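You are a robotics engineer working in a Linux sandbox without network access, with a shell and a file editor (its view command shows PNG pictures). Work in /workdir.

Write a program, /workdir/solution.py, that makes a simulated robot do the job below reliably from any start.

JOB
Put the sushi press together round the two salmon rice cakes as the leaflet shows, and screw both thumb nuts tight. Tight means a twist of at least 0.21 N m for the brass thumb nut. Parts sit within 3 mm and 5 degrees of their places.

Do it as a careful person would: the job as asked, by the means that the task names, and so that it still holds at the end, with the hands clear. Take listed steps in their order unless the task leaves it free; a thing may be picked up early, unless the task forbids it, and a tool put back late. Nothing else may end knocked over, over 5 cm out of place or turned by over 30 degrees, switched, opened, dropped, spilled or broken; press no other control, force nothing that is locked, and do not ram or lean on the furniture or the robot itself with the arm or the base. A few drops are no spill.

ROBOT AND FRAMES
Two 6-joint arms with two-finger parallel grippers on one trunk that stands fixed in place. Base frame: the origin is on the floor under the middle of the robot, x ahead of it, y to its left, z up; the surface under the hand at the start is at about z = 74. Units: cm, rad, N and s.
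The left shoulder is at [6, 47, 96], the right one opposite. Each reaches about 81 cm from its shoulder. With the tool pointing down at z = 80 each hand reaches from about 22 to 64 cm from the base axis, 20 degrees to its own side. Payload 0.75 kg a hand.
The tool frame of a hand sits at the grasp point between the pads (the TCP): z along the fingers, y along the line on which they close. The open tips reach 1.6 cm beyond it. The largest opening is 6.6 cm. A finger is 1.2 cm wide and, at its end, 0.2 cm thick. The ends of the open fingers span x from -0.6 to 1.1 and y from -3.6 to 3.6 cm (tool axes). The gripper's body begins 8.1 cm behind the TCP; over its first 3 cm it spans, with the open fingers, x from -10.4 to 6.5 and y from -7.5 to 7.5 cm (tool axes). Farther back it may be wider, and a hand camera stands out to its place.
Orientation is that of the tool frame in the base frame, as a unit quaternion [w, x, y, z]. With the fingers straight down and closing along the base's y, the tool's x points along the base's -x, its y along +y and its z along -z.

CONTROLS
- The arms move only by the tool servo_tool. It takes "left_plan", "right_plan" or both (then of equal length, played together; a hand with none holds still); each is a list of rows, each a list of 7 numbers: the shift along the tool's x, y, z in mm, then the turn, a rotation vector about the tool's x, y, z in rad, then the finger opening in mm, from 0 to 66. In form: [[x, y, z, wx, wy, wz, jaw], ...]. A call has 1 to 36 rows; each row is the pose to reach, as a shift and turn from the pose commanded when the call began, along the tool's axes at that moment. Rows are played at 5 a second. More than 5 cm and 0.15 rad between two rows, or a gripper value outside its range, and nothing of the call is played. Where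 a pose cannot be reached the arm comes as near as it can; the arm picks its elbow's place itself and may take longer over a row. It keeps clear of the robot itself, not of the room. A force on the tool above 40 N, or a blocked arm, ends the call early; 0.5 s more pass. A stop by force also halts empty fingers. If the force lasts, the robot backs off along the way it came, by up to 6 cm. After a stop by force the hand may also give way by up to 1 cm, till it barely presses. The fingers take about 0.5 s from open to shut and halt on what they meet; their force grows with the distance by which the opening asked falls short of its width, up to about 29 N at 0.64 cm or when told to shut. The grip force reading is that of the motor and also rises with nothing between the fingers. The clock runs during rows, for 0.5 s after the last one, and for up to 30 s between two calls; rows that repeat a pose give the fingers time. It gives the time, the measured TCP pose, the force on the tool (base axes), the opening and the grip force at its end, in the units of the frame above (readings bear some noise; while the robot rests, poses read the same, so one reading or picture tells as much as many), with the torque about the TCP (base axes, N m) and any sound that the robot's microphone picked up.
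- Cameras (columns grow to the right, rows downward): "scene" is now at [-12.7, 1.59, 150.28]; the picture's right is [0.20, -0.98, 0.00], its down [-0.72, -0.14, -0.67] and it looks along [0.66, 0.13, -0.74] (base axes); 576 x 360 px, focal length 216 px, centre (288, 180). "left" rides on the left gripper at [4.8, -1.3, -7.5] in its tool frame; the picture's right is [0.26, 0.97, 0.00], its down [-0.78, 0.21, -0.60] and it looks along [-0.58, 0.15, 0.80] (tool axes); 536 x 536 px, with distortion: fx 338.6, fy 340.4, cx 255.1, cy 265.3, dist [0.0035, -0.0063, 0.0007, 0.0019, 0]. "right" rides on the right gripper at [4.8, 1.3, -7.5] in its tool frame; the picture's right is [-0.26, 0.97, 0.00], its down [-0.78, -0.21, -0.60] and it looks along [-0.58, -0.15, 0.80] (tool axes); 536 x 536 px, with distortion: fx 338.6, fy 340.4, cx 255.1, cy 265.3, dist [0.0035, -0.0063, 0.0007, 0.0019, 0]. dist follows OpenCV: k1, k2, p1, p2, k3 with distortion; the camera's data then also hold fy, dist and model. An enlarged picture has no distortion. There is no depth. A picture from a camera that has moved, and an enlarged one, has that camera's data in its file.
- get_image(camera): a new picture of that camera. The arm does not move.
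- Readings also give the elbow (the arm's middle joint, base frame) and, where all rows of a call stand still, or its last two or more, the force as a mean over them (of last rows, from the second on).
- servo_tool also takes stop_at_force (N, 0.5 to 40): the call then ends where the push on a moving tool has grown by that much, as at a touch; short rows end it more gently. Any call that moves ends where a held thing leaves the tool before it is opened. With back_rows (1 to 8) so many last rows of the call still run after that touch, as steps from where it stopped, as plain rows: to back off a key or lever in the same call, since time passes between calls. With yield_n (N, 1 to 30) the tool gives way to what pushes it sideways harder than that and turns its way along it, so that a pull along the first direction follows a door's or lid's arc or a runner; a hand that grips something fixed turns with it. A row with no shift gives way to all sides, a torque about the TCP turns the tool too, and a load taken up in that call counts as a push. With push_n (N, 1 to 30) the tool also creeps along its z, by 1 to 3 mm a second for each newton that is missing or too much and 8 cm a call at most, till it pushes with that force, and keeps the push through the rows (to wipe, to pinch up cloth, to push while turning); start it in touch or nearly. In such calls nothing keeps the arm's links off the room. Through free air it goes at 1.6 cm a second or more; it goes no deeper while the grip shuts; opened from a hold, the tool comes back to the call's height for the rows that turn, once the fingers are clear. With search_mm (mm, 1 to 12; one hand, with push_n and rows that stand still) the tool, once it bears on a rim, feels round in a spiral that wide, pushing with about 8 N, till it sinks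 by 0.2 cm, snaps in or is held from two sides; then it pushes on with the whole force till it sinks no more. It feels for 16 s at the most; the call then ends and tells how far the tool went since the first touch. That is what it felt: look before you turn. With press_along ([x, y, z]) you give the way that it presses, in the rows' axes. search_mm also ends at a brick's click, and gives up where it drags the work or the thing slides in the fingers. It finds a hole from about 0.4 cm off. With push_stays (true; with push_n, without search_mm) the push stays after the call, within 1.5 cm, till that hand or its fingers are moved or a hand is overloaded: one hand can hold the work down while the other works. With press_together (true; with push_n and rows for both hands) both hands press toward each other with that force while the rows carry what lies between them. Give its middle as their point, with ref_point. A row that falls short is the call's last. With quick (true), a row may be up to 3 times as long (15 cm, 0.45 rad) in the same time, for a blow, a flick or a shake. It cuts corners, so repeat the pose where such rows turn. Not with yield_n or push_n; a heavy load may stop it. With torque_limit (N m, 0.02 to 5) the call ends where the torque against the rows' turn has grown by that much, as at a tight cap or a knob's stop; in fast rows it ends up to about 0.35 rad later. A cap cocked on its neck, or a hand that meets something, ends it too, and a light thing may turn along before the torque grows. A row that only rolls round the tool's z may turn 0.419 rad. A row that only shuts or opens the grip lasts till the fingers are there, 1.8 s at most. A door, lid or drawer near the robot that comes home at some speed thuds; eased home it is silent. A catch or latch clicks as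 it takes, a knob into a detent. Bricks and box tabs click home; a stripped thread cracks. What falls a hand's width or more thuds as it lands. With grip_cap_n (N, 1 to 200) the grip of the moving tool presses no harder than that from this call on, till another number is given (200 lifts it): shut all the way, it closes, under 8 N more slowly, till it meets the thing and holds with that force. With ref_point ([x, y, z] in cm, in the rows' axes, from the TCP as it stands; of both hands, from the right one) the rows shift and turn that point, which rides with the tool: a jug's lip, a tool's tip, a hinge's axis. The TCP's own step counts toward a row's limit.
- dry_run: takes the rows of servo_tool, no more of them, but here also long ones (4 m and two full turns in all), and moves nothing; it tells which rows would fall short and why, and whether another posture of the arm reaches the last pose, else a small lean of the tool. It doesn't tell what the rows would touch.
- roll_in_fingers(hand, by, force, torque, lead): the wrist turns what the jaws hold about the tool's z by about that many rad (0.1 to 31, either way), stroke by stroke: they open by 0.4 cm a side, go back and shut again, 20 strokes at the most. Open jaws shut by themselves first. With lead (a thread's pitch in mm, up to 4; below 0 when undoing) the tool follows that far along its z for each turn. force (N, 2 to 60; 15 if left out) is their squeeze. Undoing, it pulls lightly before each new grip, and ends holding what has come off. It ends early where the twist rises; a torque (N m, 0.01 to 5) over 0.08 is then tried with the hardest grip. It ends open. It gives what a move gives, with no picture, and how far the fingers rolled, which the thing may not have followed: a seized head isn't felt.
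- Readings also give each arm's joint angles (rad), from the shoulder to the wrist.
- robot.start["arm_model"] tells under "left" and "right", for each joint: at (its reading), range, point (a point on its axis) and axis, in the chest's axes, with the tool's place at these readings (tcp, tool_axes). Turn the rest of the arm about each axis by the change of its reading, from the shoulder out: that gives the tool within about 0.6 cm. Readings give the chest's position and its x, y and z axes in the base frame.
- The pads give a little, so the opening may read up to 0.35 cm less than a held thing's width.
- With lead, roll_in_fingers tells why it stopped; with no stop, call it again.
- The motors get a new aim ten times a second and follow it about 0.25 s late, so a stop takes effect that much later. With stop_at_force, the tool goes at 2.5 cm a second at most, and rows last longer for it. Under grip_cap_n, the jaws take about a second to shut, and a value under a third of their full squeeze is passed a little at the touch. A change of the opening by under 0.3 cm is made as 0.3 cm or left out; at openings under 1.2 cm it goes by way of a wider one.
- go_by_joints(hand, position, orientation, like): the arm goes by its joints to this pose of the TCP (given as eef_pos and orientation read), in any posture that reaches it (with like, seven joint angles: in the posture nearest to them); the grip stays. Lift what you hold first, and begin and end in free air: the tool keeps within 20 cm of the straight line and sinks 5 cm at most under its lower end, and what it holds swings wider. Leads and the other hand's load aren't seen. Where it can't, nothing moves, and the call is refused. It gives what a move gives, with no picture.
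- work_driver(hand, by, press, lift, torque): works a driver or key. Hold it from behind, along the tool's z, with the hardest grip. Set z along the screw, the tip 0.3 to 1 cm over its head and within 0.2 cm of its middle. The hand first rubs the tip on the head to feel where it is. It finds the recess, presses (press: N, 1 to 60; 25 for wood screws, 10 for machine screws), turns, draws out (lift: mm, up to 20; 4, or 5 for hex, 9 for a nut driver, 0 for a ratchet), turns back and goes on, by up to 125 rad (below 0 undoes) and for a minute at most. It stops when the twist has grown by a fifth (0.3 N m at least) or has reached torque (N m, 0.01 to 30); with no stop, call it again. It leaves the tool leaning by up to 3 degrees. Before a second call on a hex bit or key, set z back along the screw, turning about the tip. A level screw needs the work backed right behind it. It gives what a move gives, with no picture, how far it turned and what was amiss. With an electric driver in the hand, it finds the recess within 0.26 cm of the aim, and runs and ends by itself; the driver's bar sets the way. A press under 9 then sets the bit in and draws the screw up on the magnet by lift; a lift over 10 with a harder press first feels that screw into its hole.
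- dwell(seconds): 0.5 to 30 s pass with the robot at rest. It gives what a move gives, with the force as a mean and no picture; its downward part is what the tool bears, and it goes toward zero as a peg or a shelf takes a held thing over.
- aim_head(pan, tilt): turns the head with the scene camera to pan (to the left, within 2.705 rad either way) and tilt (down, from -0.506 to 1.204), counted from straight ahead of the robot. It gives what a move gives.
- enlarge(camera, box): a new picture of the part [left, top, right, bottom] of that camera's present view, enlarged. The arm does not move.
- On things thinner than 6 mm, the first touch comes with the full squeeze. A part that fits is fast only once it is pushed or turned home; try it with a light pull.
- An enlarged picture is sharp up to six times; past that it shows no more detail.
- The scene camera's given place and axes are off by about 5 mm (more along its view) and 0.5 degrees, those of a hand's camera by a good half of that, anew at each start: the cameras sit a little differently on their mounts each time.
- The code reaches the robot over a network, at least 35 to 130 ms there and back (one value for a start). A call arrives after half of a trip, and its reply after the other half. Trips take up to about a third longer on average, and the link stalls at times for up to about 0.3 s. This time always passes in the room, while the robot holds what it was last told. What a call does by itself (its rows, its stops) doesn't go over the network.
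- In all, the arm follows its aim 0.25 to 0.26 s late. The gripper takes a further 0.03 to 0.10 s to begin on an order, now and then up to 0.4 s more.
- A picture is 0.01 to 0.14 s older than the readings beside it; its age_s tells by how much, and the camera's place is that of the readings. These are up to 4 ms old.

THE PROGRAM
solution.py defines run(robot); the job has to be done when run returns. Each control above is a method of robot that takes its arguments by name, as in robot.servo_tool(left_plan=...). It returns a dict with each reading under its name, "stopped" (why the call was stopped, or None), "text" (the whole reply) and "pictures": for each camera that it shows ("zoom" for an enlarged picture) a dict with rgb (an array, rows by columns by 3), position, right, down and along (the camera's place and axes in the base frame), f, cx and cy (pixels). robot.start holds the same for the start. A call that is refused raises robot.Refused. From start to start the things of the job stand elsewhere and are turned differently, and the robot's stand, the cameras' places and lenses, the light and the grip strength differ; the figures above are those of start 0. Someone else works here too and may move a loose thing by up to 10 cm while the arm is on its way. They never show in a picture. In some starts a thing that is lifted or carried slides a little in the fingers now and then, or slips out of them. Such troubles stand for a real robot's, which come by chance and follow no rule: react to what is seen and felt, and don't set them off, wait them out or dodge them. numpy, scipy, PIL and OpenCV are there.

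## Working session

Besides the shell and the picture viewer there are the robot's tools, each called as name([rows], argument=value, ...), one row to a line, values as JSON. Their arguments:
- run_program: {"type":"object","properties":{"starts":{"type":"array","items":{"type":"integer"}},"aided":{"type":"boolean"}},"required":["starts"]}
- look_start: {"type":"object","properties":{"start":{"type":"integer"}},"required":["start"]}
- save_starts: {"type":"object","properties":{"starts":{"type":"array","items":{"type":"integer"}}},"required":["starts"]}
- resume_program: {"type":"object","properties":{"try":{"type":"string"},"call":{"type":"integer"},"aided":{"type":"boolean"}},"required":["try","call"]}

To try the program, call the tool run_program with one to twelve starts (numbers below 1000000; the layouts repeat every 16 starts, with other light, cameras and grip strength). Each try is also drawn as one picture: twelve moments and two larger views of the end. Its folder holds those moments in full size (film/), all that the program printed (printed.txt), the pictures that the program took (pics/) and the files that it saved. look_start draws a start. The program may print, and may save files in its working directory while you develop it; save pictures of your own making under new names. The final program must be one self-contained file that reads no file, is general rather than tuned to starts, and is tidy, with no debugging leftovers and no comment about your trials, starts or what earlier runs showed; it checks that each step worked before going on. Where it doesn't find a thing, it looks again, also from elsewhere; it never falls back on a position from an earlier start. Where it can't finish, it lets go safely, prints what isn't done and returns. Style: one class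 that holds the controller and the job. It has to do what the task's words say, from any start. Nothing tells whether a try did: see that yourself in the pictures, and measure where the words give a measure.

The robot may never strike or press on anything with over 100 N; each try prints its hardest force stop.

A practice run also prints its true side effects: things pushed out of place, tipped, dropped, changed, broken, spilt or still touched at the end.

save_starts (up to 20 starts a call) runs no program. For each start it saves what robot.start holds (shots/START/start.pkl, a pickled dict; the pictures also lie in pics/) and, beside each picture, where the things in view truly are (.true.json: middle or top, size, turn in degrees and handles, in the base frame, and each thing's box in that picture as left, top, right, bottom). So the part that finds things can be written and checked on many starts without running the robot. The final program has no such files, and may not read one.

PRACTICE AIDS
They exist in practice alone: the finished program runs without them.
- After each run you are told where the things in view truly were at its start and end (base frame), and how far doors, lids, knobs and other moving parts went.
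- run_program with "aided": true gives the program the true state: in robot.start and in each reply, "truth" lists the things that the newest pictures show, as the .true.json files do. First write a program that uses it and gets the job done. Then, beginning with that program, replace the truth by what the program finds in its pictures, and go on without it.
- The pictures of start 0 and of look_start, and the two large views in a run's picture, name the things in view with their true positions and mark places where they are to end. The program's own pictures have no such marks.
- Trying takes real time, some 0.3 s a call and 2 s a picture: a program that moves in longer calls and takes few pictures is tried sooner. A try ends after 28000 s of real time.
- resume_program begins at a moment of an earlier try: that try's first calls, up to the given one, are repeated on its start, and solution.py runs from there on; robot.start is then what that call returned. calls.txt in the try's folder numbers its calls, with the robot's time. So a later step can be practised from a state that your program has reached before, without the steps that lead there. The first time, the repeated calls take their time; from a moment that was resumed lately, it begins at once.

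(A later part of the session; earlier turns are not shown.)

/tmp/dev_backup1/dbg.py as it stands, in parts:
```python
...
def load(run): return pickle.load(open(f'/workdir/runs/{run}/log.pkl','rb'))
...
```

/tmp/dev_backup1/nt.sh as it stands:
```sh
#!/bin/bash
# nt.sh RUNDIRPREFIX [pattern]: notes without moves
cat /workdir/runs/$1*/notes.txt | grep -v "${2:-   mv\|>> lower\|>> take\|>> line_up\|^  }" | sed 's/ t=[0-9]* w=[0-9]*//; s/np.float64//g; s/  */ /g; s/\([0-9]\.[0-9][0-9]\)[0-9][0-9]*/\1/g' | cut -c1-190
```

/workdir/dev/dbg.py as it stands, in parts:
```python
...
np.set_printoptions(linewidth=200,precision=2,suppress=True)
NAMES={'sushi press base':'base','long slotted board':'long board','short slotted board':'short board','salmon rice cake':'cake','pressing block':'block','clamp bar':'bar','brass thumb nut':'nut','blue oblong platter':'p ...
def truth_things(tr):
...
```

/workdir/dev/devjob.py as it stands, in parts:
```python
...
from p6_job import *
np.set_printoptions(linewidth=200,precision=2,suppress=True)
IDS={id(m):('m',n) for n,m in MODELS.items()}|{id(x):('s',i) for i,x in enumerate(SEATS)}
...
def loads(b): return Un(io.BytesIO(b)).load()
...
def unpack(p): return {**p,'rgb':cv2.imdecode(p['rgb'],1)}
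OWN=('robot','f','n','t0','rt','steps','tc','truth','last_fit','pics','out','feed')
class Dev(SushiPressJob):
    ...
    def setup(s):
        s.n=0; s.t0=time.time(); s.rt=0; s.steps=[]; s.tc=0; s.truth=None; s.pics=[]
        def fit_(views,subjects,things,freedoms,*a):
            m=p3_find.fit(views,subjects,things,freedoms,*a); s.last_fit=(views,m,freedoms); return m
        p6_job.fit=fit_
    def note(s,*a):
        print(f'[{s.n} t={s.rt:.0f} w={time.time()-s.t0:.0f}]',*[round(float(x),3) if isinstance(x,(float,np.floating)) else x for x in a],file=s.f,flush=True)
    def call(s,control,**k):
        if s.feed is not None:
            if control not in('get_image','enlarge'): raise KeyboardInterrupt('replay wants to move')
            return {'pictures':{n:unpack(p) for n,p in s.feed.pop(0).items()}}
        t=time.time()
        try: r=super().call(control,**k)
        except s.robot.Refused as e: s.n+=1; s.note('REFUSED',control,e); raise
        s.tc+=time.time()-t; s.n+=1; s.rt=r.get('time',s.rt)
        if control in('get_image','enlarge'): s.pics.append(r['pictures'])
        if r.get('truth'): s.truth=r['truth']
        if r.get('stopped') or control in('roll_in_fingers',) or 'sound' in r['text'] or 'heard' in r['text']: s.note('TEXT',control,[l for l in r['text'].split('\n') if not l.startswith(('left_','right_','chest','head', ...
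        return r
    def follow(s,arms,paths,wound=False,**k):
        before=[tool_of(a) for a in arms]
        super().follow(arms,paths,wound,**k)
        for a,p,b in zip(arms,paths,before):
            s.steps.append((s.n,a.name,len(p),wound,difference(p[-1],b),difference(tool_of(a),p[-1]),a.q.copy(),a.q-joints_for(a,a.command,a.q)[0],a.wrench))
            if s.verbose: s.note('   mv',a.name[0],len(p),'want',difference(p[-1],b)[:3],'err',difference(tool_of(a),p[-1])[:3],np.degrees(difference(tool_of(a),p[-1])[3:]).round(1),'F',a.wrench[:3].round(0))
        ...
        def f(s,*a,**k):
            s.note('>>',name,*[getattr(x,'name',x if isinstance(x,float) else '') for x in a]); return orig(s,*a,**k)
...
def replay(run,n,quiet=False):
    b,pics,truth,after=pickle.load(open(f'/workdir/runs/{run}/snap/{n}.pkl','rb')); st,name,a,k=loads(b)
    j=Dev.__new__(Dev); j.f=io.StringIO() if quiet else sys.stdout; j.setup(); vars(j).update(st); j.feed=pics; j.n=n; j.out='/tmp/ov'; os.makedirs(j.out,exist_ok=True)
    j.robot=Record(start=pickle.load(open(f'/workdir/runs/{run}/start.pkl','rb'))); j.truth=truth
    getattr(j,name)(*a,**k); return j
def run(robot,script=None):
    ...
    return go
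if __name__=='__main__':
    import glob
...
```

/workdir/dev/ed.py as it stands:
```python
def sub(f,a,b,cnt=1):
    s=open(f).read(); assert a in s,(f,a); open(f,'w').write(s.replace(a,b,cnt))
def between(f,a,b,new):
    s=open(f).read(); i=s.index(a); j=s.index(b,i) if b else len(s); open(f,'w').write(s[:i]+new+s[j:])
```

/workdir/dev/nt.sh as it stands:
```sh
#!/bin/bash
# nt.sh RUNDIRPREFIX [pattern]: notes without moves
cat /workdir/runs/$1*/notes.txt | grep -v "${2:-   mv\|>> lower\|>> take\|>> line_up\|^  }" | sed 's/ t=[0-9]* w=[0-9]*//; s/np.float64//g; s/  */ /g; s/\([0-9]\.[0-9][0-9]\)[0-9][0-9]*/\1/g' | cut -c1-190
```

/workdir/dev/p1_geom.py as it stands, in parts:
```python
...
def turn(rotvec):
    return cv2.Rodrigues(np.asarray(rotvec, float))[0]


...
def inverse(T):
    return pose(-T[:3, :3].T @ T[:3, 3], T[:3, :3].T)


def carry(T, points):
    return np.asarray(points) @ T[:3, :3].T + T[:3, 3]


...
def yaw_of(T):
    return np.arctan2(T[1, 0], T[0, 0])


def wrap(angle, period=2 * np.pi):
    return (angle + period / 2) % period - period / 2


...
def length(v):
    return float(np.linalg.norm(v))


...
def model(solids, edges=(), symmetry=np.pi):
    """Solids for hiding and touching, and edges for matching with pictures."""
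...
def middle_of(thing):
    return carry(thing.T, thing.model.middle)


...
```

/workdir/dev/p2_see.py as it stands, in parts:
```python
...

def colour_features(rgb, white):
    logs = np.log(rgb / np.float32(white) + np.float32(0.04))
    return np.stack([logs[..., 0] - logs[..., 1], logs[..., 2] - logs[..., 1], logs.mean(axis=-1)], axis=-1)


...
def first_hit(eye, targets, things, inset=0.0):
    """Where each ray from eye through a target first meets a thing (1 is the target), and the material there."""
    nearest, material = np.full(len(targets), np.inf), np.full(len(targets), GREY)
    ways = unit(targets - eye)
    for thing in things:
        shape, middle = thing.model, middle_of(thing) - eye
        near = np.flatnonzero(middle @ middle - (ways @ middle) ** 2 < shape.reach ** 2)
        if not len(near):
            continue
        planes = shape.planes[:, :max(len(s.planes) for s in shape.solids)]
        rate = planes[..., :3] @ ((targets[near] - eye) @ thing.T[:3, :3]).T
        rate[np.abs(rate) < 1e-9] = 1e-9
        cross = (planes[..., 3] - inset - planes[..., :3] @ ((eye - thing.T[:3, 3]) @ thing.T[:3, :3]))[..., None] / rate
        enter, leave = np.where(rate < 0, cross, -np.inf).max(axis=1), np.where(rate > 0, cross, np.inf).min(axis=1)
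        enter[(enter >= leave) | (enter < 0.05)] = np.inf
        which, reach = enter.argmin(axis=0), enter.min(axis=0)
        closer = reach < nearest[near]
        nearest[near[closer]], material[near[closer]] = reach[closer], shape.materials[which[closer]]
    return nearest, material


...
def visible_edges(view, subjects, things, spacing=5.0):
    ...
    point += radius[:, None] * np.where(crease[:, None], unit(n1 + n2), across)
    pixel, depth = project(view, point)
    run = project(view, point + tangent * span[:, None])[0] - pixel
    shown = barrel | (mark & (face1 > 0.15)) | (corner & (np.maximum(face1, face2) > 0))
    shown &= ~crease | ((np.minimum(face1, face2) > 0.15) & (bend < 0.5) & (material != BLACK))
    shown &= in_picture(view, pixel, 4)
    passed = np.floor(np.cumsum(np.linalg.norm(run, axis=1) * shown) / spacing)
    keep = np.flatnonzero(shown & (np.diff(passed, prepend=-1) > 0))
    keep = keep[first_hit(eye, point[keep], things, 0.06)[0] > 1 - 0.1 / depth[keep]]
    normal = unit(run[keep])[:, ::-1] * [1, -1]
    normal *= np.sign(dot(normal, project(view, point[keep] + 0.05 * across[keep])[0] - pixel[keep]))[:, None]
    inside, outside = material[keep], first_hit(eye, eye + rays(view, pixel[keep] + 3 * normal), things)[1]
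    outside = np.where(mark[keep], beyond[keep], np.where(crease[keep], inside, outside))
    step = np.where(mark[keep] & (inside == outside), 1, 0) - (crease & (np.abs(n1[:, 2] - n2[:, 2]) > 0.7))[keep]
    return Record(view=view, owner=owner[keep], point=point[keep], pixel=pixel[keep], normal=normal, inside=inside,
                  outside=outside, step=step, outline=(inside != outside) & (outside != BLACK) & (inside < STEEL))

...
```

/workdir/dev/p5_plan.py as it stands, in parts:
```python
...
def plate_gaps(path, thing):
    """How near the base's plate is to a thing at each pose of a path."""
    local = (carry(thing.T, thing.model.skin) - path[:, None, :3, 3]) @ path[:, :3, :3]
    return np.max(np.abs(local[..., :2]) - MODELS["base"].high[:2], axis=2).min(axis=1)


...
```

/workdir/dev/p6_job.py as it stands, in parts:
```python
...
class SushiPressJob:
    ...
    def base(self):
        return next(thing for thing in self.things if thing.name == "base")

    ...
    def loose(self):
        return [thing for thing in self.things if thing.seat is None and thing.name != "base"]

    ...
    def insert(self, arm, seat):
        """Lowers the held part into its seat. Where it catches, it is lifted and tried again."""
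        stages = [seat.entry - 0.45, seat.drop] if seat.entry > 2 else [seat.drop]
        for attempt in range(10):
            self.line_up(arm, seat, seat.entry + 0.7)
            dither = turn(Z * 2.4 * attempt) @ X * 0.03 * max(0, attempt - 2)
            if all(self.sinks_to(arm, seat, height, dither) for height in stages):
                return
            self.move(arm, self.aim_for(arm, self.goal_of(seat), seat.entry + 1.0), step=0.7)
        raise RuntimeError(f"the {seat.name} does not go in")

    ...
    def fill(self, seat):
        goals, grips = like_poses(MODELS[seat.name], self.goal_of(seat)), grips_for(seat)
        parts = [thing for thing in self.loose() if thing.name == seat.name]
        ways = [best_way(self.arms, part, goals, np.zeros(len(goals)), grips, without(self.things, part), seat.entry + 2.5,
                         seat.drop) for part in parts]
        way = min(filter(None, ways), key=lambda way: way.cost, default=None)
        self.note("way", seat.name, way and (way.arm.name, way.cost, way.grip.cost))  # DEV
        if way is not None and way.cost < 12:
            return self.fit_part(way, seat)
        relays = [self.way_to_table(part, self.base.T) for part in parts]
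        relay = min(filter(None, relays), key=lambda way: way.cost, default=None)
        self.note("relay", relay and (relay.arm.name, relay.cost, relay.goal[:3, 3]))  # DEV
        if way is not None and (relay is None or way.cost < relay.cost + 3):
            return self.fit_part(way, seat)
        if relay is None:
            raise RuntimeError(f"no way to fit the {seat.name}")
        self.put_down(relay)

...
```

```bash
cd /workdir/dev; ./nt.sh 024 | grep -n "" | sed -n '95,175p'
```

```text
95:[362] grip left 1.07
96:[363] grip left 1.07
97:[369] look l hand [ 0.01 -0.03 -0.05] [0.1 0. 0.2] part [ 0.02 0.02 -0.35] [ 0.1 -0.2 -0.1] 0.93 215 obs [ 0.05 -0.04 -0.05] [-0.1 -0. 0. ] le0.7 ca0.5 lo0.7
98:[374] look l hand [-0.01 0. 0.01] [ 0. -0. -0.] part [-0.01 -0. -0. ] [-0.1 -0.1 -0.1] 0.85 189 obs [0.01 0.02 0. ] [ 0. -0. 0.] le0.7 ca0.4 lo0.7
99:[382] look l hand [0.01 0.01 0.01] [-0. 0. -0.] part [ 0.01 0.01 -0. ] [ 0.1 0.2 -0. ] 0.78 165 obs [-0.02 0.01 -0.01] [-0. -0. -0.] le0.7 ca0.3 lo0.7
100:[382] sink 3.74 left 0.47 off 0.50 [0. 0.01]
101:[386] look l hand [-0.02 -0.01 0. ] [-0. 0. 0.] part [-0.01 -0. 0. ] [-0. 0. 0.] 0.82 187 obs [-0. -0. 0.02] [ 0. -0. -0.] le0.7 ca0.4 lo0.7 sh0.7
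102:[394] look l hand [0.01 0.04 0.01] [-0. 0. 0.] part [-0.01 0. 0.01] [0.8 0.1 0.1] 0.67 166 obs [-0.01 0.02 0.01] [ 0. -0.1 -0.1] le0.7 ca0.3 lo0.6 sh0.7
103:[394] sink 3.74 left 0.44 off 0.50 [0. 0.01]
104:[400] look l hand [-0.01 -0.02 -0.02] [ 0. 0. -0.1] part [0.01 0. 0.01] [ 0.3 -0. -0.1] 0.8 170 obs [-0.01 0.01 -0.01] [-0. 0. 0.] le0.7 ca0.3 lo0.6
105:[407] look l hand [0.01 0.01 0.01] [-0. -0.1 -0. ] part [-0.02 -0. 0.01] [-0.2 0.1 0. ] 0.8 161 obs [-0.02 0. -0.01] [-0. 0.1 0.1] le0.7 ca0.3 lo0.6 sh0.6
106:[407] sink 3.74 left 0.45 off 0.49 [0. 0.01]
107:[413] look l hand [-0. -0.01 0. ] [0. 0. 0.] part [ 0.01 -0. 0.01] [-0. -0.1 0.1] 0.76 179 obs [0.02 0. 0.01] [ 0.1 -0. -0.1] le0.7 ca0.4 lo0.6 sh0.7
108:[420] look l hand [-0. 0.01 -0.01] [ 0. 0. -0.] part [-0. -0. -0.01] [-0.1 0. -0. ] 0.69 170 obs [ 0.01 0. -0.01] [-0.1 -0. -0. ] le0.7 ca0.3 lo0.7 sh0.7 sh0.6
109:[420] sink 3.74 left 0.50 off 0.52 [0.01 0.01]
110:[425] look l hand [0.03 0. 0.02] [-0. -0. 0.] part [-0. -0. 0.02] [-0.1 -0. 0. ] 0.76 192 obs [-0. -0. 0.01] [-0. 0. -0.] le0.7 ca0.4 lo0.7 sh0.6
111:[433] look l hand [-0.02 0. 0.01] [-0. -0. 0.] part [-0.02 0. -0. ] [0.4 0.1 0.1] 0.7 156 obs [-0. -0. 0.] [-0.1 0. -0. ] le0.7 ca0.3 lo0.7 sh0.7 sh0.6
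112:[433] sink 3.74 left 0.47 off 0.53 [0.01 0.02]
113:[438] look l hand [ 0.01 -0.02 -0.02] [ 0. 0. -0.1] part [ 0. -0. -0.] [-0.1 -0.1 -0. ] 0.75 183 obs [ 0. 0. -0.] [-0. 0. 0.] le0.7 ca0.4 lo0.6 sh0.7 sh0.6
114:[445] look l hand [-0.01 0.03 -0.02] [-0. 0. 0.] part [ 0.01 0.01 -0. ] [0. 0.1 0. ] 0.68 167 obs [-0.01 0. -0.01] [-0. 0. 0.] le0.7 ca0.3 lo0.6 sh0.7 sh0.6
115:[445] sink 3.74 left 0.49 off 0.53 [0.01 0.01]
116:[450] look l hand [-0. -0.02 0.02] [ 0. -0. -0.] part [-0.02 -0.01 0.01] [-0.1 -0.1 -0. ] 0.77 175 obs [0.01 0.03 0.02] [0.1 0. 0. ] le0.7 ca0.4 lo0.7 sh0.5
117:[457] look l hand [0. 0.01 0. ] [ 0. 0. -0.] part [ 0.03 -0. 0.02] [ 0.2 -0. 0.1] 0.82 149 obs [-0. 0. 0.01] [0. 0. 0.] le0.7 ca0.3 lo0.7 sh0.6
118:[457] sink 3.74 left 0.48 off 0.51 [0.01 0.01]
119:[462] look l hand [-0. -0. -0.] [-0. 0. -0.] part [-0. -0. 0.01] [-0. -0. -0.] 0.72 169 obs [ 0. -0.01 -0. ] [-0. -0. -0.] le0.7 ca0.4 lo0.6 sh0.7 sh0.5
120:[469] look l hand [ 0. 0.01 -0.01] [-0.1 0. 0. ] part [-0.01 0.01 -0.02] [ 0.2 0.1 -0.1] 0.72 163 obs [-0.01 0. -0.01] [0. 0. 0.] le0.7 ca0.3 lo0.6 sh0.7 sh0.7
121:[469] sink 3.74 left 0.50 off 0.56 [0.01 0.01]
122:[474] look l hand [0. 0.01 0.01] [-0. 0. 0.] part [ 0.01 -0. 0.01] [-0.1 -0.1 0.1] 0.76 170 obs [-0. -0.01 -0.01] [-0. 0. -0.] le0.7 ca0.4 lo0.7 sh0.5
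123:[481] look l hand [ 0. -0. 0.01] [ 0. -0. 0.] part [-0. 0. -0.] [-0.1 0.5 0. ] 0.7 168 obs [0. 0.01 0.01] [-0. -0. 0.] le0.7 ca0.3 lo0.7 sh0.7 sh0.6
124:[481] sink 3.74 left 0.48 off 0.54 [0.01 0.01]
125:[487] look l hand [-0.01 -0.01 -0.01] [-0. 0. -0.] part [-0. -0. 0.01] [-0.1 -0.1 -0. ] 0.73 185 obs [ 0.01 -0.01 -0.01] [-0. 0. 0.] le0.7 ca0.4 lo0.6 sh0.7 sh0.6
126:[495] look l hand [0.03 0.02 0.01] [ 0. -0. 0.] part [ 0. -0. 0.] [-0.3 0.3 -0.2] 0.8 153 obs [0.02 0.01 0. ] [-0.1 -0.1 -0.1] le0.7 ca0.3 lo0.7 sh0.6
127:[495] sink 3.74 left 0.48 off 0.53 [0.01 0.01]
128:[496] TROUBLE the short board does not go in
129:[496] >> free_hand right
130:[502] >> free_hand left
131:[503] grip left 1.07
132:[506] look l hand [-0.07 0.15 -0.03] [-0.3 -0.2 -0.2] part [-0. -0.03 -0.04] [ 0. 0.2 -0.1] 1.0 72 le0.7 pl0.7
133:[528] scan 15 ca0.74 ca0.79 []
134:[528] way short board ('left', (3.21), (0.04))
135:[528] >> fit_part short board
136:[530] look l hand [-0.03 -0.09 -0.1 ] [-0.1 -0.1 0. ] 
137:[532] look l hand [-0. 0.02 0.04] [-0.1 0. -0. ] pl0.7
138:[539] grip left 1.07
139:[540] grip left 1.07
140:[546] look l hand [ 0.07 -0.05 0.08] [0.3 0.1 0.1] part [ 0.02 0.03 -0.11] [ 0.6 -0.5 -0.2] 0.83 226 obs [ 0.04 -0.02 -0.02] [0. 0.1 0.1] ca0.4 ca0.7 lo0.7 sh0.5
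141:[551] look l hand [ 0.02 -0.05 0.01] [ 0. -0. -0.] part [-0.02 -0.01 0.02] [-0.3 0. 0.1] 0.77 192 obs [-0.01 0.02 0.01] [ 0. -0. -0.1] ca0.3 ca0.7 lo0.6 sh0.7
142:[558] look l hand [-0.03 0.01 0.01] [0. 0.1 0. ] part [0. 0. 0.01] [ 0.1 0.1 -0. ] 0.73 175 obs [-0.02 0.02 0.01] [-0. 0. -0.] ca0.3 ca0.6 lo0.6 sh0.7 sh0.6
143:[558] sink 3.74 left 0.47 off 0.5 [0.01 0.01]
144:[563] look l hand [ 0.01 0.01 -0.01] [0. 0. 0.] part [ 0.01 -0.01 0. ] [-0.1 -0.1 0. ] 0.75 187 obs [-0.01 -0.01 0.01] [-0.1 0. 0. ] ca0.3 ca0.7 lo0.6 sh0.7
145:[570] look l hand [ 0. -0.01 0. ] [-0. 0. -0.] part [-0.02 0.01 0. ] [ 0.4 0.2 -0.1] 0.77 168 obs [0.01 0.01 0.01] [ 0.1 -0. -0.1] ca0.3 ca0.6 lo0.6 sh0.6
146:[570] sink 3.74 left 0.47 off 0.49 [0.01 0.01]
147:[575] look l hand [ 0.01 -0. -0.02] [-0. 0. 0.] part [ 0. -0. -0.] [-0. -0. 0.] 0.75 190 obs [-0.02 -0.01 0. ] [-0. 0. 0.1] ca0.3 ca0.7 lo0.6 sh0.6
148:[583] look l hand [ 0.02 -0. 0.02] [ 0. -0. -0.] part [-0.02 -0. 0.01] [-0.2 0.2 -0.1] 0.72 178 obs [ 0.01 0. -0. ] [-0. -0. 0.] ca0.3 ca0.7 lo0.6 sh0.7 sh0.6
149:[583] sink 3.74 left 0.45 off 0.50 [0.01 0.01]
150:[592] look l hand [-0.02 0.01 0. ] [0.1 0. 0.1] part [ 0.02 -0. 0. ] [-0.1 -0.2 0. ] 0.74 185 obs [-0. -0.01 -0. ] [-0. 0. -0.] ca0.3 ca0.7 lo0.6 sh0.7 sh0.6
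151:[599] look l hand [-0.02 0. -0.02] [-0.1 0. 0. ] part [-0.02 0. 0. ] [-0.3 0.1 0.1] 0.75 174 obs [-0. 0. -0.] [ 0. 0. -0.] ca0.3 ca0.7 lo0.6 sh0.7
152:[599] sink 3.74 left 0.51 off 0.50 [0.01 0.01]
153:[604] look l hand [ 0. 0.01 -0.01] [ 0. -0. -0.] part [-0.03 0. -0. ] [ 0.2 -0. -0. ] 0.75 178 obs [-0. 0. 0.02] [ 0. 0. -0.] ca0.3 ca0.6 lo0.6 sh0.5
154:[611] look l hand [ 0. -0.02 0. ] [-0.1 0. -0. ] part [0.03 0. 0. ] [-0.2 0. -0.1] 0.71 168 obs [ 0.02 0.01 -0.01] [-0. -0.1 -0. ] ca0.3 ca0.7 lo0.6 sh0.7 sh0.7
155:[611] sink 3.74 left 0.48 off 0.53 [0.01 0.01]
156:[617] look l hand [0. 0.02 0. ] [ 0. 0. -0.] part [ 0. -0.01 0. ] [-0.1 0. 0.1] 0.7 187 obs [-0.02 -0.01 0.01] [0.1 0. 0. ] ca0.3 ca0.6 lo0.6 sh0.7 sh0.7
157:[624] look l hand [ 0. -0. 0.01] [ 0. -0. -0.] part [-0. 0.01 -0. ] [ 0.4 0.2 -0.1] 0.71 170 obs [0. 0.01 0. ] [-0. 0. 0.] ca0.4 ca0.7 lo0.6 sh0.7 sh0.7
158:[624] sink 3.74 left 0.48 off 0.52 [0.01 0.01]
159:[629] look l hand [ 0.04 -0.04 -0. ] [ 0. -0. -0.] part [ 0.04 -0.02 0.04] [-0.1 -0.2 -0. ] 0.72 185 obs [ 0. 0. -0.01] [-0. 0. 0.] ca0.4 lo0.6 sh0.7 sh0.7
160:[636] look l hand [-0.03 0.03 -0.01] [0. 0. 0.1] part [-0.03 0.01 -0.04] [0.2 0.2 0.2] 0.74 155 obs [-0. 0. -0.01] [0. 0. 0.1] ca0.3 lo0.7 sh0.7 sh0.5
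161:[636] sink 3.74 left 0.54 off 0.51 [0.01 0.01]
162:[642] look l hand [ 0.01 -0.01 -0.01] [ 0. -0. 0.] part [-0.01 0.01 -0.01] [ 0. -0.1 -0. ] 0.68 184 obs [-0. -0.01 -0.01] [ 0. -0. 0.] ca0.3 ca0.7 lo0.6 sh0.7 sh0.6
163:[649] look l hand [-0.01 -0.01 0.01] [-0.1 0. -0.1] part [-0. 0. 0.01] [ 0.1 0.2 -0. ] 0.71 164 obs [-0. -0.01 -0.02] [ 0. -0. 0.] ca0.3 lo0.6 sh0.7 sh0.7
164:[649] sink 3.74 left 0.45 off 0.50 [0.01 0.01]
165:[657] look l hand [-0.01 -0.02 -0.02] [-0. 0. 0.1] part [ 0. -0. -0.] [-0. -0. 0.1] 0.72 184 obs [-0.01 -0. -0.01] [ 0. -0. -0.] ca0.3 ca0.6 lo0.6 sh0.7 sh0.6
166:[664] look l hand [0.02 0.02 0.02] [ 0. -0. -0.] part [-0.01 0. -0. ] [ 0. 0.1 -0.1] 0.74 168 obs [-0. 0. -0.] [ 0. -0. 0.] ca0.3 ca0.7 lo0.6 sh0.7 sh0.5
167:[664] sink 3.74 left 0.45 off 0.52 [0.01 0.01]
168:[669] look l hand [-0. 0.01 -0.01] [-0. -0. 0.] part [ 0.01 -0. 0. ] [-0.1 0.1 -0. ] 0.74 180 obs [0. 0. 0.02] [ 0.1 -0.1 -0.1] ca0.3 ca0.6 lo0.6 sh0.7 sh0.7
169:[676] look l hand [-0.03 -0. 0.01] [-0. 0. -0.] part [ 0. -0. 0.01] [-0.2 0.3 -0. ] 0.76 164 obs [-0. 0.01 -0.01] [ 0. 0. -0.] ca0.4 lo0.6 sh0.6
170:[676] sink 3.74 left 0.46 off 0.51 [0.01 0.01]
171:[677] TROUBLE the short board does not go in
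172:[677] >> free_hand right
173:[683] >> free_hand left
174:[684] grip left 1.07
175:[687] look l hand [0.01 0. 0.03] [-0.2 -0.1 -0. ] part [ 0.01 -0.04 -0.05] [-0.1 0.1 -0. ] 1.0 71 
```

View /workdir/runs/024_start0/film.png

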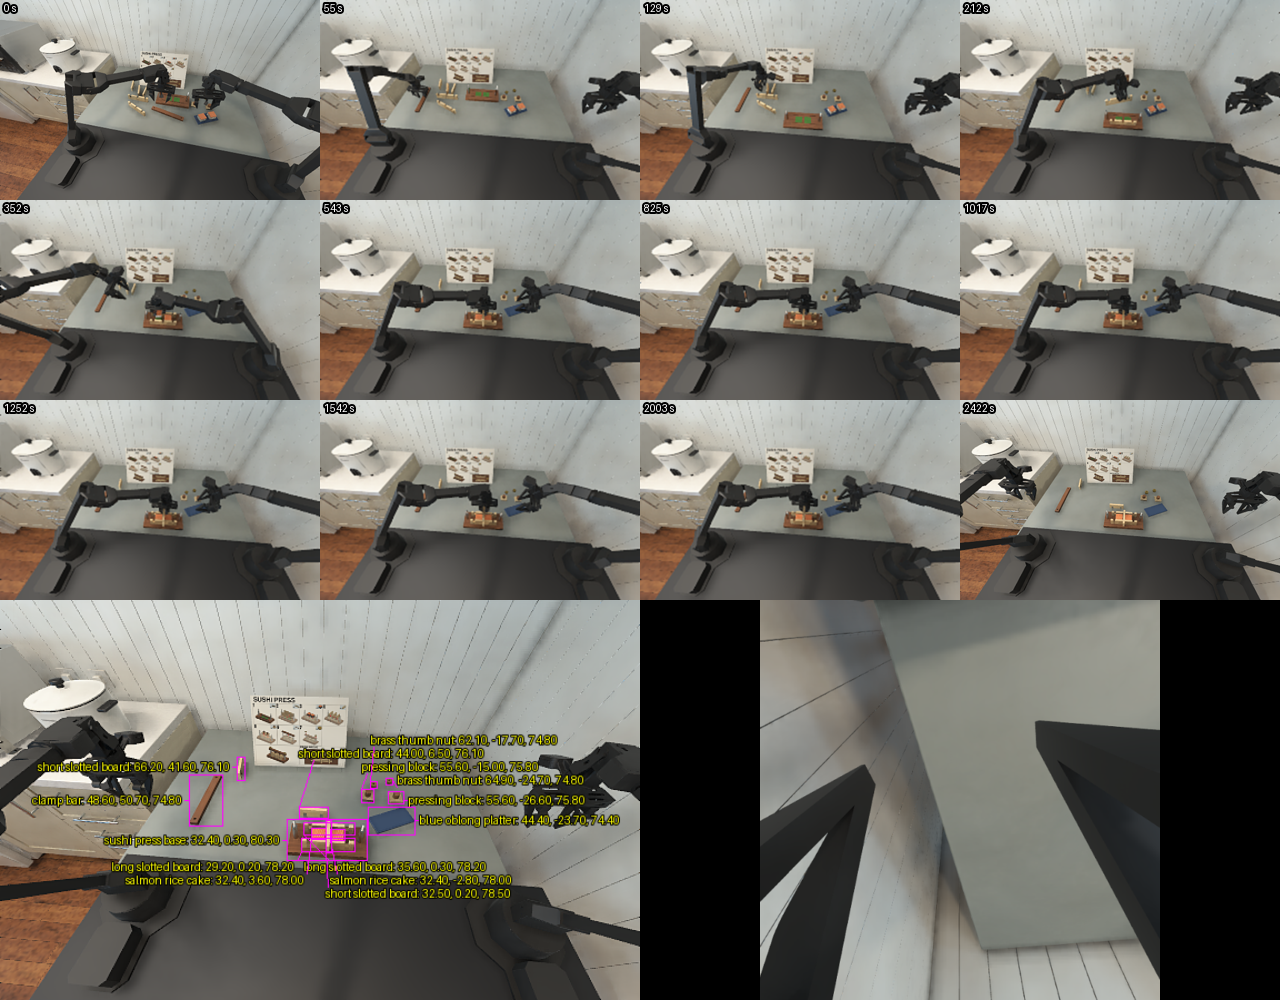

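```bash
cd /workdir/dev; ./nt.sh 024 | grep -n "" | sed -n '72,94p'; ls ../runs/024*/ov | head -80 | tail -25 | tr '\n' ' '
```

```text
72:[283] scan 15 ca0.74 ca0.83 []
73:[283] way short board ('left', (1.82), (0.04))
74:[283] >> fit_part short board
75:[285] look l hand [0.07 0.17 0.19] [ 0.2 -0.1 0.1] le0.6 ca0.7
76:[287] look l hand [ 0.02 -0.04 -0.03] [0.1 0. 0. ] le0.6 ca0.7
77:[293] grip left 1.07
78:[294] grip left 1.07
79:[300] look l hand [-0.11 -0.02 -0.05] [ 0.1 0.1 -0. ] part [-0.05 -0.01 0.07] [-0.2 0.1 0. ] 0.87 234 obs [-0.09 0.16 0.01] [ 0.4 -0.1 0.3] le0.6 ca0.6 ca0.6 lo0.7
80:[307] look l hand [ 0. -0.01 0.01] [-0. 0. -0.] part [-0.02 -0. -0. ] [-0. -0.1 -0. ] 0.82 227 obs [-0.02 0.01 0. ] [-0.1 -0.1 -0.2] le0.6 ca0.5 ca0.5 lo0.6
81:[314] look l hand [-0. -0. -0.01] [-0.1 0.1 -0.1] part [-0.01 -0. 0.01] [-0. 0. -0.] 0.9 187 obs [-0.03 0.02 -0.01] [-0.1 -0. 0.1] le0.6 ca0.4 ca0.5 lo0.7
82:[314] sink 3.74 left -0.03 off 0.20 [0. 0.]
83:[327] look l hand [-0.01 -0.01 -0. ] [-0.1 0. -0. ] part [ 0.01 0.01 -0.03] [0.1 0.1 0. ] 0.83 135 obs [-0.01 -0.01 -0.02] [ 0. 0. -0.] le0.6 ca0.3 lo0.7
84:[327] sink 0.6 left 0.02 off 0.07 [0. 0.]
85:[336] look l hand [-0. -0.01 0.02] [ 0. 0. -0.] part [-0.01 0.19 -0. ] [ 4.2 0.1 -0.1] 0.77 167 obs [-0.01 -0. 0.01] [ 0.1 -0. 0.1] le0.6 ca0.5 ca0.7 lo0.7
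86:[336] seated [-0.02 0.35 0. 4.15 0.1 -0.11] 0.77
87:[336] TROUBLE the short board did not go home
88:[336] >> free_hand left
89:[342] >> free_hand right
90:[352] scan 15 ca0.74 ca0.67 bl0.85 []
91:[352] way short board ('left', (2.69), (0.19))
92:[352] >> fit_part short board
93:[354] look l hand [0.05 0.07 0.07] [-0.1 0.1 -0. ] le0.6 ca0.7 ca0.7
94:[356] look l hand [-0. -0.03 -0.03] [0.1 0. 0. ] le0.7 ca0.7 ca0.7
0400_look.jpg 0407_look.jpg 0413_look.jpg 0420_look.jpg 0425_look.jpg 0433_look.jpg 0438_look.jpg 0445_look.jpg 0450_look.jpg 0457_look.jpg 0462_look.jpg 0469_look.jpg 0474_look.jpg 0481_look.jpg 0487_look.jpg 0495_look.jpg 0506_look.jpg 0528_scan.jpg 0530_look.jpg 0532_look.jpg 0546_look.jpg 0551_look.jpg 0558_look.jpg 0563_look.jpg 0570_look.jpg 
```

```bash
cd /workdir/dev; python3 - <<'EOF'
import pickle
for n in (327,336,352):
    tr=pickle.load(open(f'../runs/024_start0/snap/{n}.pkl','rb'))[2]
    print(n,[(t['name'],t['centre'],t['yaw'],t['tilt']) for t in tr if 'board' in t['name'] and t['centre'][2]>77])
print(tr[0])
EOF
grep -n "^\[32[7-9]\|^\[33[0-6]" ../runs/024*/notes.txt | cut -c1-200
```

```text
327 [('long slotted board', [35.4, 0.8, 78.2], 91.0, 0), ('long slotted board', [29.0, 0.7, 78.2], -89.0, 0), ('short slotted board', [32.1, 0.8, 79.1], 1.0, 0)]
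336 [('long slotted board', [35.4, 0.8, 78.2], 91.0, 0), ('long slotted board', [29.0, 0.7, 78.2], -89.0, 0), ('short slotted board', [32.1, 0.8, 78.5], 0.0, 0)]
352 [('long slotted board', [35.4, 0.8, 78.2], 91.0, 0), ('long slotted board', [29.0, 0.7, 78.2], -89.0, 0), ('short slotted board', [32.1, 0.8, 78.5], 0.0, 0)]
{'name': 'sushi press base', 'centre': [32.1, 0.7, 80.3], 'size': [27.0, 12.0, 12.6], 'yaw': -89.0, 'tilt': 0, 'foot_top_z': [74.0, 86.6]}
275:[327 t=436 w=205] look l hand [-0.01 -0.01 -0.  ] [-0.1  0.  -0. ] part [ 0.01  0.01 -0.03] [0.1 0.1 0. ] 0.83 135 obs [-0.01 -0.01 -0.02] [ 0.  0. -0.] le0.6 ca0.3 lo0.7
276:[327 t=436 w=205] sink 0.6 left 0.02 off 0.074 [0. 0.]
277:[329 t=440 w=206]    mv l 2 want [-0.02  0.03  0.54] err [-0.07  0.1  -0.37] [0.3 0.3 0. ] F [ 1. -0. -4.]
278:[330 t=440 w=207]    mv l 2 want [ 0.07 -0.1   0.97] err [-0.03  0.06 -0.29] [0.4 0.3 0.1] F [ 0. -2. -2.]
279:[331 t=442 w=207]    mv l 3 want [ 0.03 -0.06  1.29] err [ 0.    0.08 -0.24] [0.4 0.2 0.2] F [ 0. -1. -2.]
280:[332 t=443 w=207]    mv l 4 want [-0.   -0.08  2.24] err [-0.07  0.08 -0.25] [0.6 0.3 0.1] F [ 1. -1. -3.]
281:[336 t=445 w=209] look l hand [-0.   -0.01  0.02] [ 0.  0. -0.] part [-0.01  0.19 -0.  ] [ 4.2  0.1 -0.1] 0.77 167 obs [-0.01 -0.    0.01] [ 0.1 -0.   0.1] le0.6 ca0.5 ca0.7 lo0.7
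282:[336 t=445 w=209] seated [-0.02  0.35  0.    4.15  0.1  -0.11] 0.772
283:[336 t=445 w=209] TROUBLE the short board did not go home
284:[336 t=445 w=209] >> free_hand left
```

View /workdir/runs/024_start0/ov/0336_look.jpg

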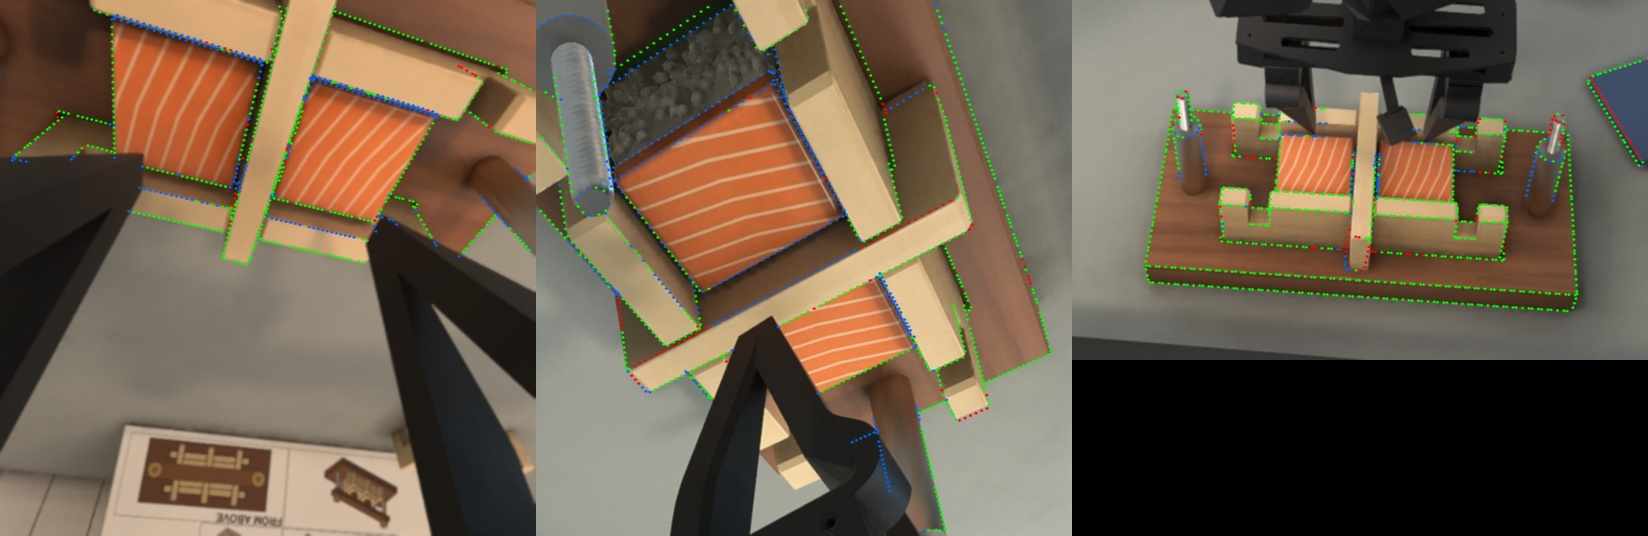

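```bash
cd /workdir/dev; tail -1 ../runs/024*/notes.txt; cat > t_acc.py <<'EOF'
"""replays looks with a part and compares part-vs-base with the truth:  t_acc.py RUN first last [step]"""
import sys,glob,pickle
from devjob import *
NAMES={'base':'sushi press base','long board':'long slotted board','short board':'short slotted board','cake':'salmon rice cake','block':'pressing block','bar':'clamp bar','nut':'brass thumb nut'}
def rel(j,part):
    tb=[t for t in j.truth if t['name']==NAMES['base']]
    if not tb: return None
    tb=tb[0]; d=middle_of(part)-middle_of(j.base)
    c=[(np.array(t['centre'])-tb['centre'],t) for t in j.truth if t['name']==NAMES[part.name]]
    if not c: return None
    v,t=min(c,key=lambda x:length(x[0]-d))
    dy=wrap(yaw_of(j.base.T)-np.radians(tb['yaw']),np.pi)
    if abs(dy)>0.02: v=turn(Z*dy)@v
    return np.r_[d-v, np.degrees(wrap(yaw_of(part.T)-yaw_of(j.base.T)-np.radians(t['yaw']-tb['yaw']),part.model.symmetry)) if part.model.symmetry else 0, np.degrees(np.arccos(min(1,part.T[2,2])))-t['tilt']]
if __name__=='__main__':
    r=glob.glob(f'/workdir/runs/{sys.argv[1]}*')[0].split('/')[-1]
    out={}
    for n in sorted(int(f.split('/')[-1][:-4]) for f in glob.glob(f'/workdir/runs/{r}/snap/*.pkl')):
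        if not int(sys.argv[2])<=n<=int(sys.argv[3]): continue
        b=pickle.load(open(f'/workdir/runs/{r}/snap/{n}.pkl','rb'))[0]; st,name,a,k=loads(b)
        if name!='look' or not k.get('helpers'): continue
        j=replay(r,n,True); part=j.part
        e=rel(j,part)
        if e is not None:
            out.setdefault(part.name,[]).append(e)
            if len(sys.argv)>4: print(n,part.name,e,round(part.support,2),part.seen)
    for k,v in out.items(): v=np.array(v); print(k,len(v),'mean',v.mean(0),'sd',v.std(0),'max',abs(v).max(0))
EOF
python3 - <<'EOF'
from ed import *
sub('devjob.py',"    getattr(j,name)(*a,**k); return j","    j.part=a[1] if len(a)>1 else None\n    getattr(j,name)(*a,**k); return j")
EOF
export OMP_NUM_THREADS=1; time python3 t_acc.py 024 0 430 v
```

```text
[2670 t=2422 w=1883] end
94 long board [-0.03 -0.07  0.02 -0.03 -0.09] 0.92 322.0
98 long board [-0.02  0.01 -0.01  0.2   0.14] 0.97 312.0
105 long board [-0.05  0.02 -0.01  0.04  0.2 ] 0.98 181.0
114 long board [-0.03  0.02 -0.05 -0.05  0.11] 0.96 235.0
139 long board [-0.05 -0.04 -0.05 -0.03  0.13] 0.92 317.0
143 long board [-0.03 -0.06 -0.03 -0.03  0.22] 0.98 295.0
150 long board [-0.08 -0.06 -0.01  0.21  0.22] 0.99 171.0
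159 long board [-0.06 -0.06 -0.05  0.07  0.17] 0.97 237.0
183 cake [ 0.03 -0.02 -0.1  -0.14 -0.15] 0.96 137.0
188 cake [ 0.   -0.01 -0.06 -0.01  0.06] 0.95 131.0
195 cake [ 0.02 -0.08 -0.04  0.08  0.09] 0.85 126.0
208 cake [-0.02 -0.05 -0.08 -0.06  0.31] 0.48 85.0
217 cake [-0.02 -0.08 -0.11  0.07  0.9 ] 0.64 168.0
242 cake [-0.02 -0.03 -0.14  0.53  0.06] 0.97 113.0
247 cake [ 0.02 -0.01 -0.03 -0.15  0.41] 0.98 105.0
253 cake [ 0.04  0.03 -0.04  0.23  0.17] 0.97 94.0
266 cake [-0.   -0.12 -0.03  0.11  0.44] 0.31 52.0
275 cake [-0.02  0.02 -0.06  0.4   0.39] 0.68 123.0
300 short board [-0.06 -0.11 -0.03  0.47  0.3 ] 0.87 234.0
307 short board [-0.06 -0.1  -0.04  0.69  0.2 ] 0.82 227.0
314 short board [-0.06 -0.02  0.05  0.64  0.47] 0.9 187.0
327 short board [-0.03 -0.04 -0.08 -0.04  0.3 ] 0.83 135.0
336 short board [-0.02  0.1  -0.06  0.89  4.17] 0.77 167.0
369 short board [-0.07 -0.07 -0.03  0.78  0.47] 0.93 215.0
374 short board [-0.06 -0.04 -0.    0.14  0.07] 0.85 189.0
382 short board [-0.05 -0.1  -0.04  0.79  0.2 ] 0.78 165.0
386 short board [-0.03 -0.04 -0.    0.41 -0.53] 0.82 187.0
394 short board [-0.05 -0.09 -0.06  0.67 -0.72] 0.67 166.0
400 short board [-0.04  0.03 -0.    0.73  0.31] 0.8 170.0
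407 short board [-0.12 -0.06 -0.04 -0.04  0.37] 0.8 161.0
413 short board [-0.08 -0.07  0.    0.49  0.2 ] 0.76 179.0
420 short board [-0.08 -0.02 -0.03  0.64 -0.46] 0.69 170.0
425 short board [-0.05 -0.05  0.01  0.8   0.05] 0.76 192.0
long board 8 mean [-0.04 -0.03 -0.02  0.05  0.14] sd [0.02 0.04 0.02 0.1  0.09] max [0.08 0.07 0.05 0.21 0.22]
cake 10 mean [ 0.   -0.04 -0.07  0.1   0.27] sd [0.02 0.05 0.04 0.21 0.28] max [0.04 0.12 0.14 0.53 0.9 ]
short board 15 mean [-0.06 -0.04 -0.02  0.54  0.36] sd [0.02 0.05 0.03 0.29 1.08] max [0.12 0.11 0.08 0.89 4.17]
real	0m12.430s
user	0m12.235s
sys	0m0.232s
```

```bash
cd /workdir/dev; python3 - <<'EOF'
from ed import *
sub('p2_see.py','''    """Where each ray from eye through a target first meets a thing (1 is the target), and the material there."""''','''    """Where each ray from eye through a target first meets a thing (1 is the target), and the material there.

    The things count as smaller by inset, which may differ from thing to thing (rows) and from ray to ray.
    """''')
sub('p2_see.py','''    for thing in things:
        shape, middle = thing.model, middle_of(thing) - eye''','''    for thing, shrink in zip(things, np.broadcast_to(inset, (len(things), len(targets)))):
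        shape, middle = thing.model, middle_of(thing) - eye''')
sub('p2_see.py','''        cross = (planes[..., 3] - inset - planes[..., :3] @ ((eye - thing.T[:3, 3]) @ thing.T[:3, :3]))[..., None] / rate''',
'''        cross = ((planes[..., 3] - planes[..., :3] @ carry(inverse(thing.T), eye))[..., None] - shrink[near]) / rate''')
sub('p2_see.py','''    keep = keep[first_hit(eye, point[keep], things, 0.06)[0] > 1 - 0.1 / depth[keep]]''',
'''    own = np.array([[thing is subject for subject in subjects] for thing in things])[:, owner[keep]]
    keep = keep[first_hit(eye, point[keep], things, np.where(own, 0.06, -MARGIN))[0] > 1 - 0.1 / depth[keep]]''')
sub('p2_see.py','def colour_features','import os; MARGIN=float(os.environ.get("MG",0.2))  # DEV\n\ndef colour_features')
EOF
export OMP_NUM_THREADS=1; for m in 0.1 0.2 0.3; do echo $m; MG=$m python3 t_acc.py 024 0 430 v | grep "^336\|^275\|^217\|^266\|mean"; done; for m in -0.06 0.1 0.2 0.3; do echo $m; MG=$m python3 t_acc.py 018 300 700 ; done
```

```text
0.1
217 cake [-0.02 -0.08 -0.11  0.08  0.91] 0.88 113.0
266 cake [-0.   -0.13 -0.03  0.15  0.43] 0.32 47.0
275 cake [-0.03  0.02 -0.05  0.37  0.38] 0.69 118.0
336 short board [-0.03 -0.05 -0.03  0.75  0.09] 0.86 150.0
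long board 8 mean [-0.04 -0.03 -0.02  0.04  0.14] sd [0.02 0.04 0.02 0.1  0.1 ] max [0.08 0.07 0.05 0.22 0.23]
cake 10 mean [ 0.   -0.04 -0.07  0.12  0.3 ] sd [0.03 0.05 0.04 0.22 0.27] max [0.04 0.13 0.14 0.58 0.91]
short board 15 mean [-0.06 -0.05 -0.02  0.52  0.07] sd [0.02 0.04 0.03 0.27 0.36] max [0.12 0.12 0.07 0.77 0.74]
0.2
217 cake [-0.01 -0.08 -0.11  0.06  0.9 ] 0.92 102.0
266 cake [-0.01 -0.13 -0.04  0.12  0.42] 0.25 40.0
275 cake [ 0.    0.   -0.08  0.23  0.83] 0.71 110.0
336 short board [-0.03 -0.04 -0.03  0.77  0.08] 0.88 120.0
long board 8 mean [-0.04 -0.03 -0.02  0.04  0.13] sd [0.02 0.04 0.03 0.1  0.08] max [0.08 0.08 0.06 0.21 0.22]
cake 10 mean [ 0.01 -0.04 -0.07  0.1   0.35] sd [0.02 0.05 0.03 0.24 0.3 ] max [0.05 0.13 0.12 0.72 0.9 ]
short board 15 mean [-0.06 -0.06 -0.01  0.51  0.08] sd [0.02 0.04 0.03 0.28 0.36] max [0.12 0.13 0.07 0.77 0.79]
0.3
217 cake [-0.01 -0.08 -0.11  0.06  0.88] 0.93 91.0
266 cake [-0.01 -0.13 -0.06  0.08  0.4 ] 0.29 28.0
275 cake [ 0.01 -0.   -0.08  0.2   0.83] 0.72 82.0
336 short board [-0.03 -0.05 -0.03  0.78  0.11] 0.9 112.0
long board 8 mean [-0.04 -0.04 -0.03  0.02  0.11] sd [0.01 0.04 0.03 0.09 0.06] max [0.06 0.08 0.06 0.18 0.19]
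cake 10 mean [ 0.01 -0.04 -0.07  0.12  0.3 ] sd [0.03 0.05 0.03 0.27 0.32] max [0.05 0.13 0.11 0.84 0.88]
short board 15 mean [-0.06 -0.06 -0.01  0.51  0.08] sd [0.02 0.04 0.03 0.28 0.38] max [0.12 0.11 0.07 0.78 0.86]
-0.06
0.1
0.2
0.3Traceback (most recent call last):
  File "/workdir/dev/t_acc.py", line 22, in <module>
    j=replay(r,n,True); part=j.part
  File "/workdir/dev/devjob.py", line 90, in replay
    getattr(j,name)(*a,**k); return j
    ~~~~~~~~~~~~~~~^^^^^^^^
  File "/workdir/dev/devjob.py", line 61, in look
    r=s.snapped('look',(arm,part,*a),k); s.overlay('look')
  File "/workdir/dev/devjob.py", line 57, in snapped
    try: return getattr(SushiPressJob,name)(s,*a,**k)
                ~~~~~~~~~~~~~~~~~~~~~~~~~~~^^^^^^^^^^
  File "/workdir/dev/p6_job.py", line 267, in look
    fit(views, subjects, everything, freedoms + self.rider_freedoms(standing))
                                                ~~~~~~~~~~~~~~~~~~~^^^^^^^^^^
  File "/workdir/dev/p6_job.py", line 209, in rider_freedoms
    home = self.home_of(thing, thing.seat)
  File "/workdir/dev/p6_job.py", line 215, in home_of
    return nearest_like(thing.model, shifted(self.base.T @ seat.local, -Z * thing.sunk), thing.T)
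                                                                            ^^^^^^^^^^
AttributeError: 'types.SimpleNamespace' object has no attribute 'sunk'
Traceback (most recent call last):
  File "/workdir/dev/t_acc.py", line 22, in <module>
    j=replay(r,n,True); part=j.part
  File "/workdir/dev/devjob.py", line 90, in replay
    getattr(j,name)(*a,**k); return j
    ~~~~~~~~~~~~~~~^^^^^^^^
  File "/workdir/dev/devjob.py", line 61, in look
    r=s.snapped('look',(arm,part,*a),k); s.overlay('look')
  File "/workdir/dev/devjob.py", line 57, in snapped
    try: return getattr(SushiPressJob,name)(s,*a,**k)
                ~~~~~~~~~~~~~~~~~~~~~~~~~~~^^^^^^^^^^
  File "/workdir/dev/p6_job.py", line 267, in look
    fit(views, subjects, everything, freedoms + self.rider_freedoms(standing))
                                                ~~~~~~~~~~~~~~~~~~~^^^^^^^^^^
  File "/workdir/dev/p6_job.py", line 209, in rider_freedoms
    home = self.home_of(thing, thing.seat)
  File "/workdir/dev/p6_job.py", line 215, in home_of
    return nearest_like(thing.model, shifted(self.base.T @ seat.local, -Z * thing.sunk), thing.T)
                                                                            ^^^^^^^^^^
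AttributeError: 'types.SimpleNamespace' object has no attribute 'sunk'
Traceback (most recent call last):
  File "/workdir/dev/t_acc.py", line 22, in <module>
    j=replay(r,n,True); part=j.part
  File "/workdir/dev/devjob.py", line 90, in replay
    getattr(j,name)(*a,**k); return j
    ~~~~~~~~~~~~~~~^^^^^^^^
  File "/workdir/dev/devjob.py", line 61, in look
    r=s.snapped('look',(arm,part,*a),k); s.overlay('look')
  File "/workdir/dev/devjob.py", line 57, in snapped
    try: return getattr(SushiPressJob,name)(s,*a,**k)
                ~~~~~~~~~~~~~~~~~~~~~~~~~~~^^^^^^^^^^
  File "/workdir/dev/p6_job.py", line 267, in look
    fit(views, subjects, everything, freedoms + self.rider_freedoms(standing))
                                                ~~~~~~~~~~~~~~~~~~~^^^^^^^^^^
  File "/workdir/dev/p6_job.py", line 209, in rider_freedoms
    home = self.home_of(thing, thing.seat)
  File "/workdir/dev/p6_job.py", line 215, in home_of
    return nearest_like(thing.model, shifted(self.base.T @ seat.local, -Z * thing.sunk), thing.T)
                                                                            ^^^^^^^^^^
AttributeError: 'types.SimpleNamespace' object has no attribute 'sunk'
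Traceback (most recent call last):
  File "/workdir/dev/t_acc.py", line 22, in <module>
    j=replay(r,n,True); part=j.part
  File "/workdir/dev/devjob.py", line 90, in replay
    getattr(j,name)(*a,**k); return j
    ~~~~~~~~~~~~~~~^^^^^^^^
  File "/workdir/dev/devjob.py", line 61, in look
    r=s.snapped('look',(arm,part,*a),k); s.overlay('look')
  File "/workdir/dev/devjob.py", line 57, in snapped
    try: return getattr(SushiPressJob,name)(s,*a,**k)
                ~~~~~~~~~~~~~~~~~~~~~~~~~~~^^^^^^^^^^
  File "/workdir/dev/p6_job.py", line 267, in look
    fit(views, subjects, everything, freedoms + self.rider_freedoms(standing))
                                                ~~~~~~~~~~~~~~~~~~~^^^^^^^^^^
  File "/workdir/dev/p6_job.py", line 209, in rider_freedoms
    home = self.home_of(thing, thing.seat)
  File "/workdir/dev/p6_job.py", line 215, in home_of
    return nearest_like(thing.model, shifted(self.base.T @ seat.local, -Z * thing.sunk), thing.T)
                                                                            ^^^^^^^^^^
AttributeError: 'types.SimpleNamespace' object has no attribute 'sunk'
```

```bash
cd /workdir/dev; python3 - <<'EOF'
from ed import *
sub('p2_see.py','import os; MARGIN=float(os.environ.get("MG",0.2))  # DEV\n\n','')
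sub('p2_see.py','0.06, -MARGIN','0.06, -0.2')
sub('p6_job.py','for attempt in range(10):','for attempt in range(7):')
sub('p6_job.py','''        parts = [thing for thing in self.loose() if thing.name == seat.name]
''','''        parts = [thing for thing in self.loose() if thing.name == seat.name]
        parts = [part for part in parts if plate_gaps(self.base.T[None], part)[0] < 0] or parts
''')
sub('devjob.py',"np.set_printoptions(","p6_job.MOST_TROUBLES=4\nnp.set_printoptions(")
sub('devjob.py',"""        if r.get('stopped') or""","""        if r.get('truth'): s.track_truth(r['truth'])
        if r.get('stopped') or""")
sub('devjob.py',"    def follow(s,arms","""    def track_truth(s,truth):
        for t in truth:
            if t['tilt']>20 and (t['name'],round(t['tilt']/20)) not in s.odd: s.odd.add((t['name'],round(t['tilt']/20))); s.note('TILTED',t['name'],t['centre'],t['yaw'],t['tilt'])
    def follow(s,arms""")
sub('devjob.py',"s.n=0; s.t0=","s.odd=set(); s.n=0; s.t0=")
sub('devjob.py',"OWN=('robot',","OWN=('robot','odd','part',")
EOF
```

```text
(no output)
```

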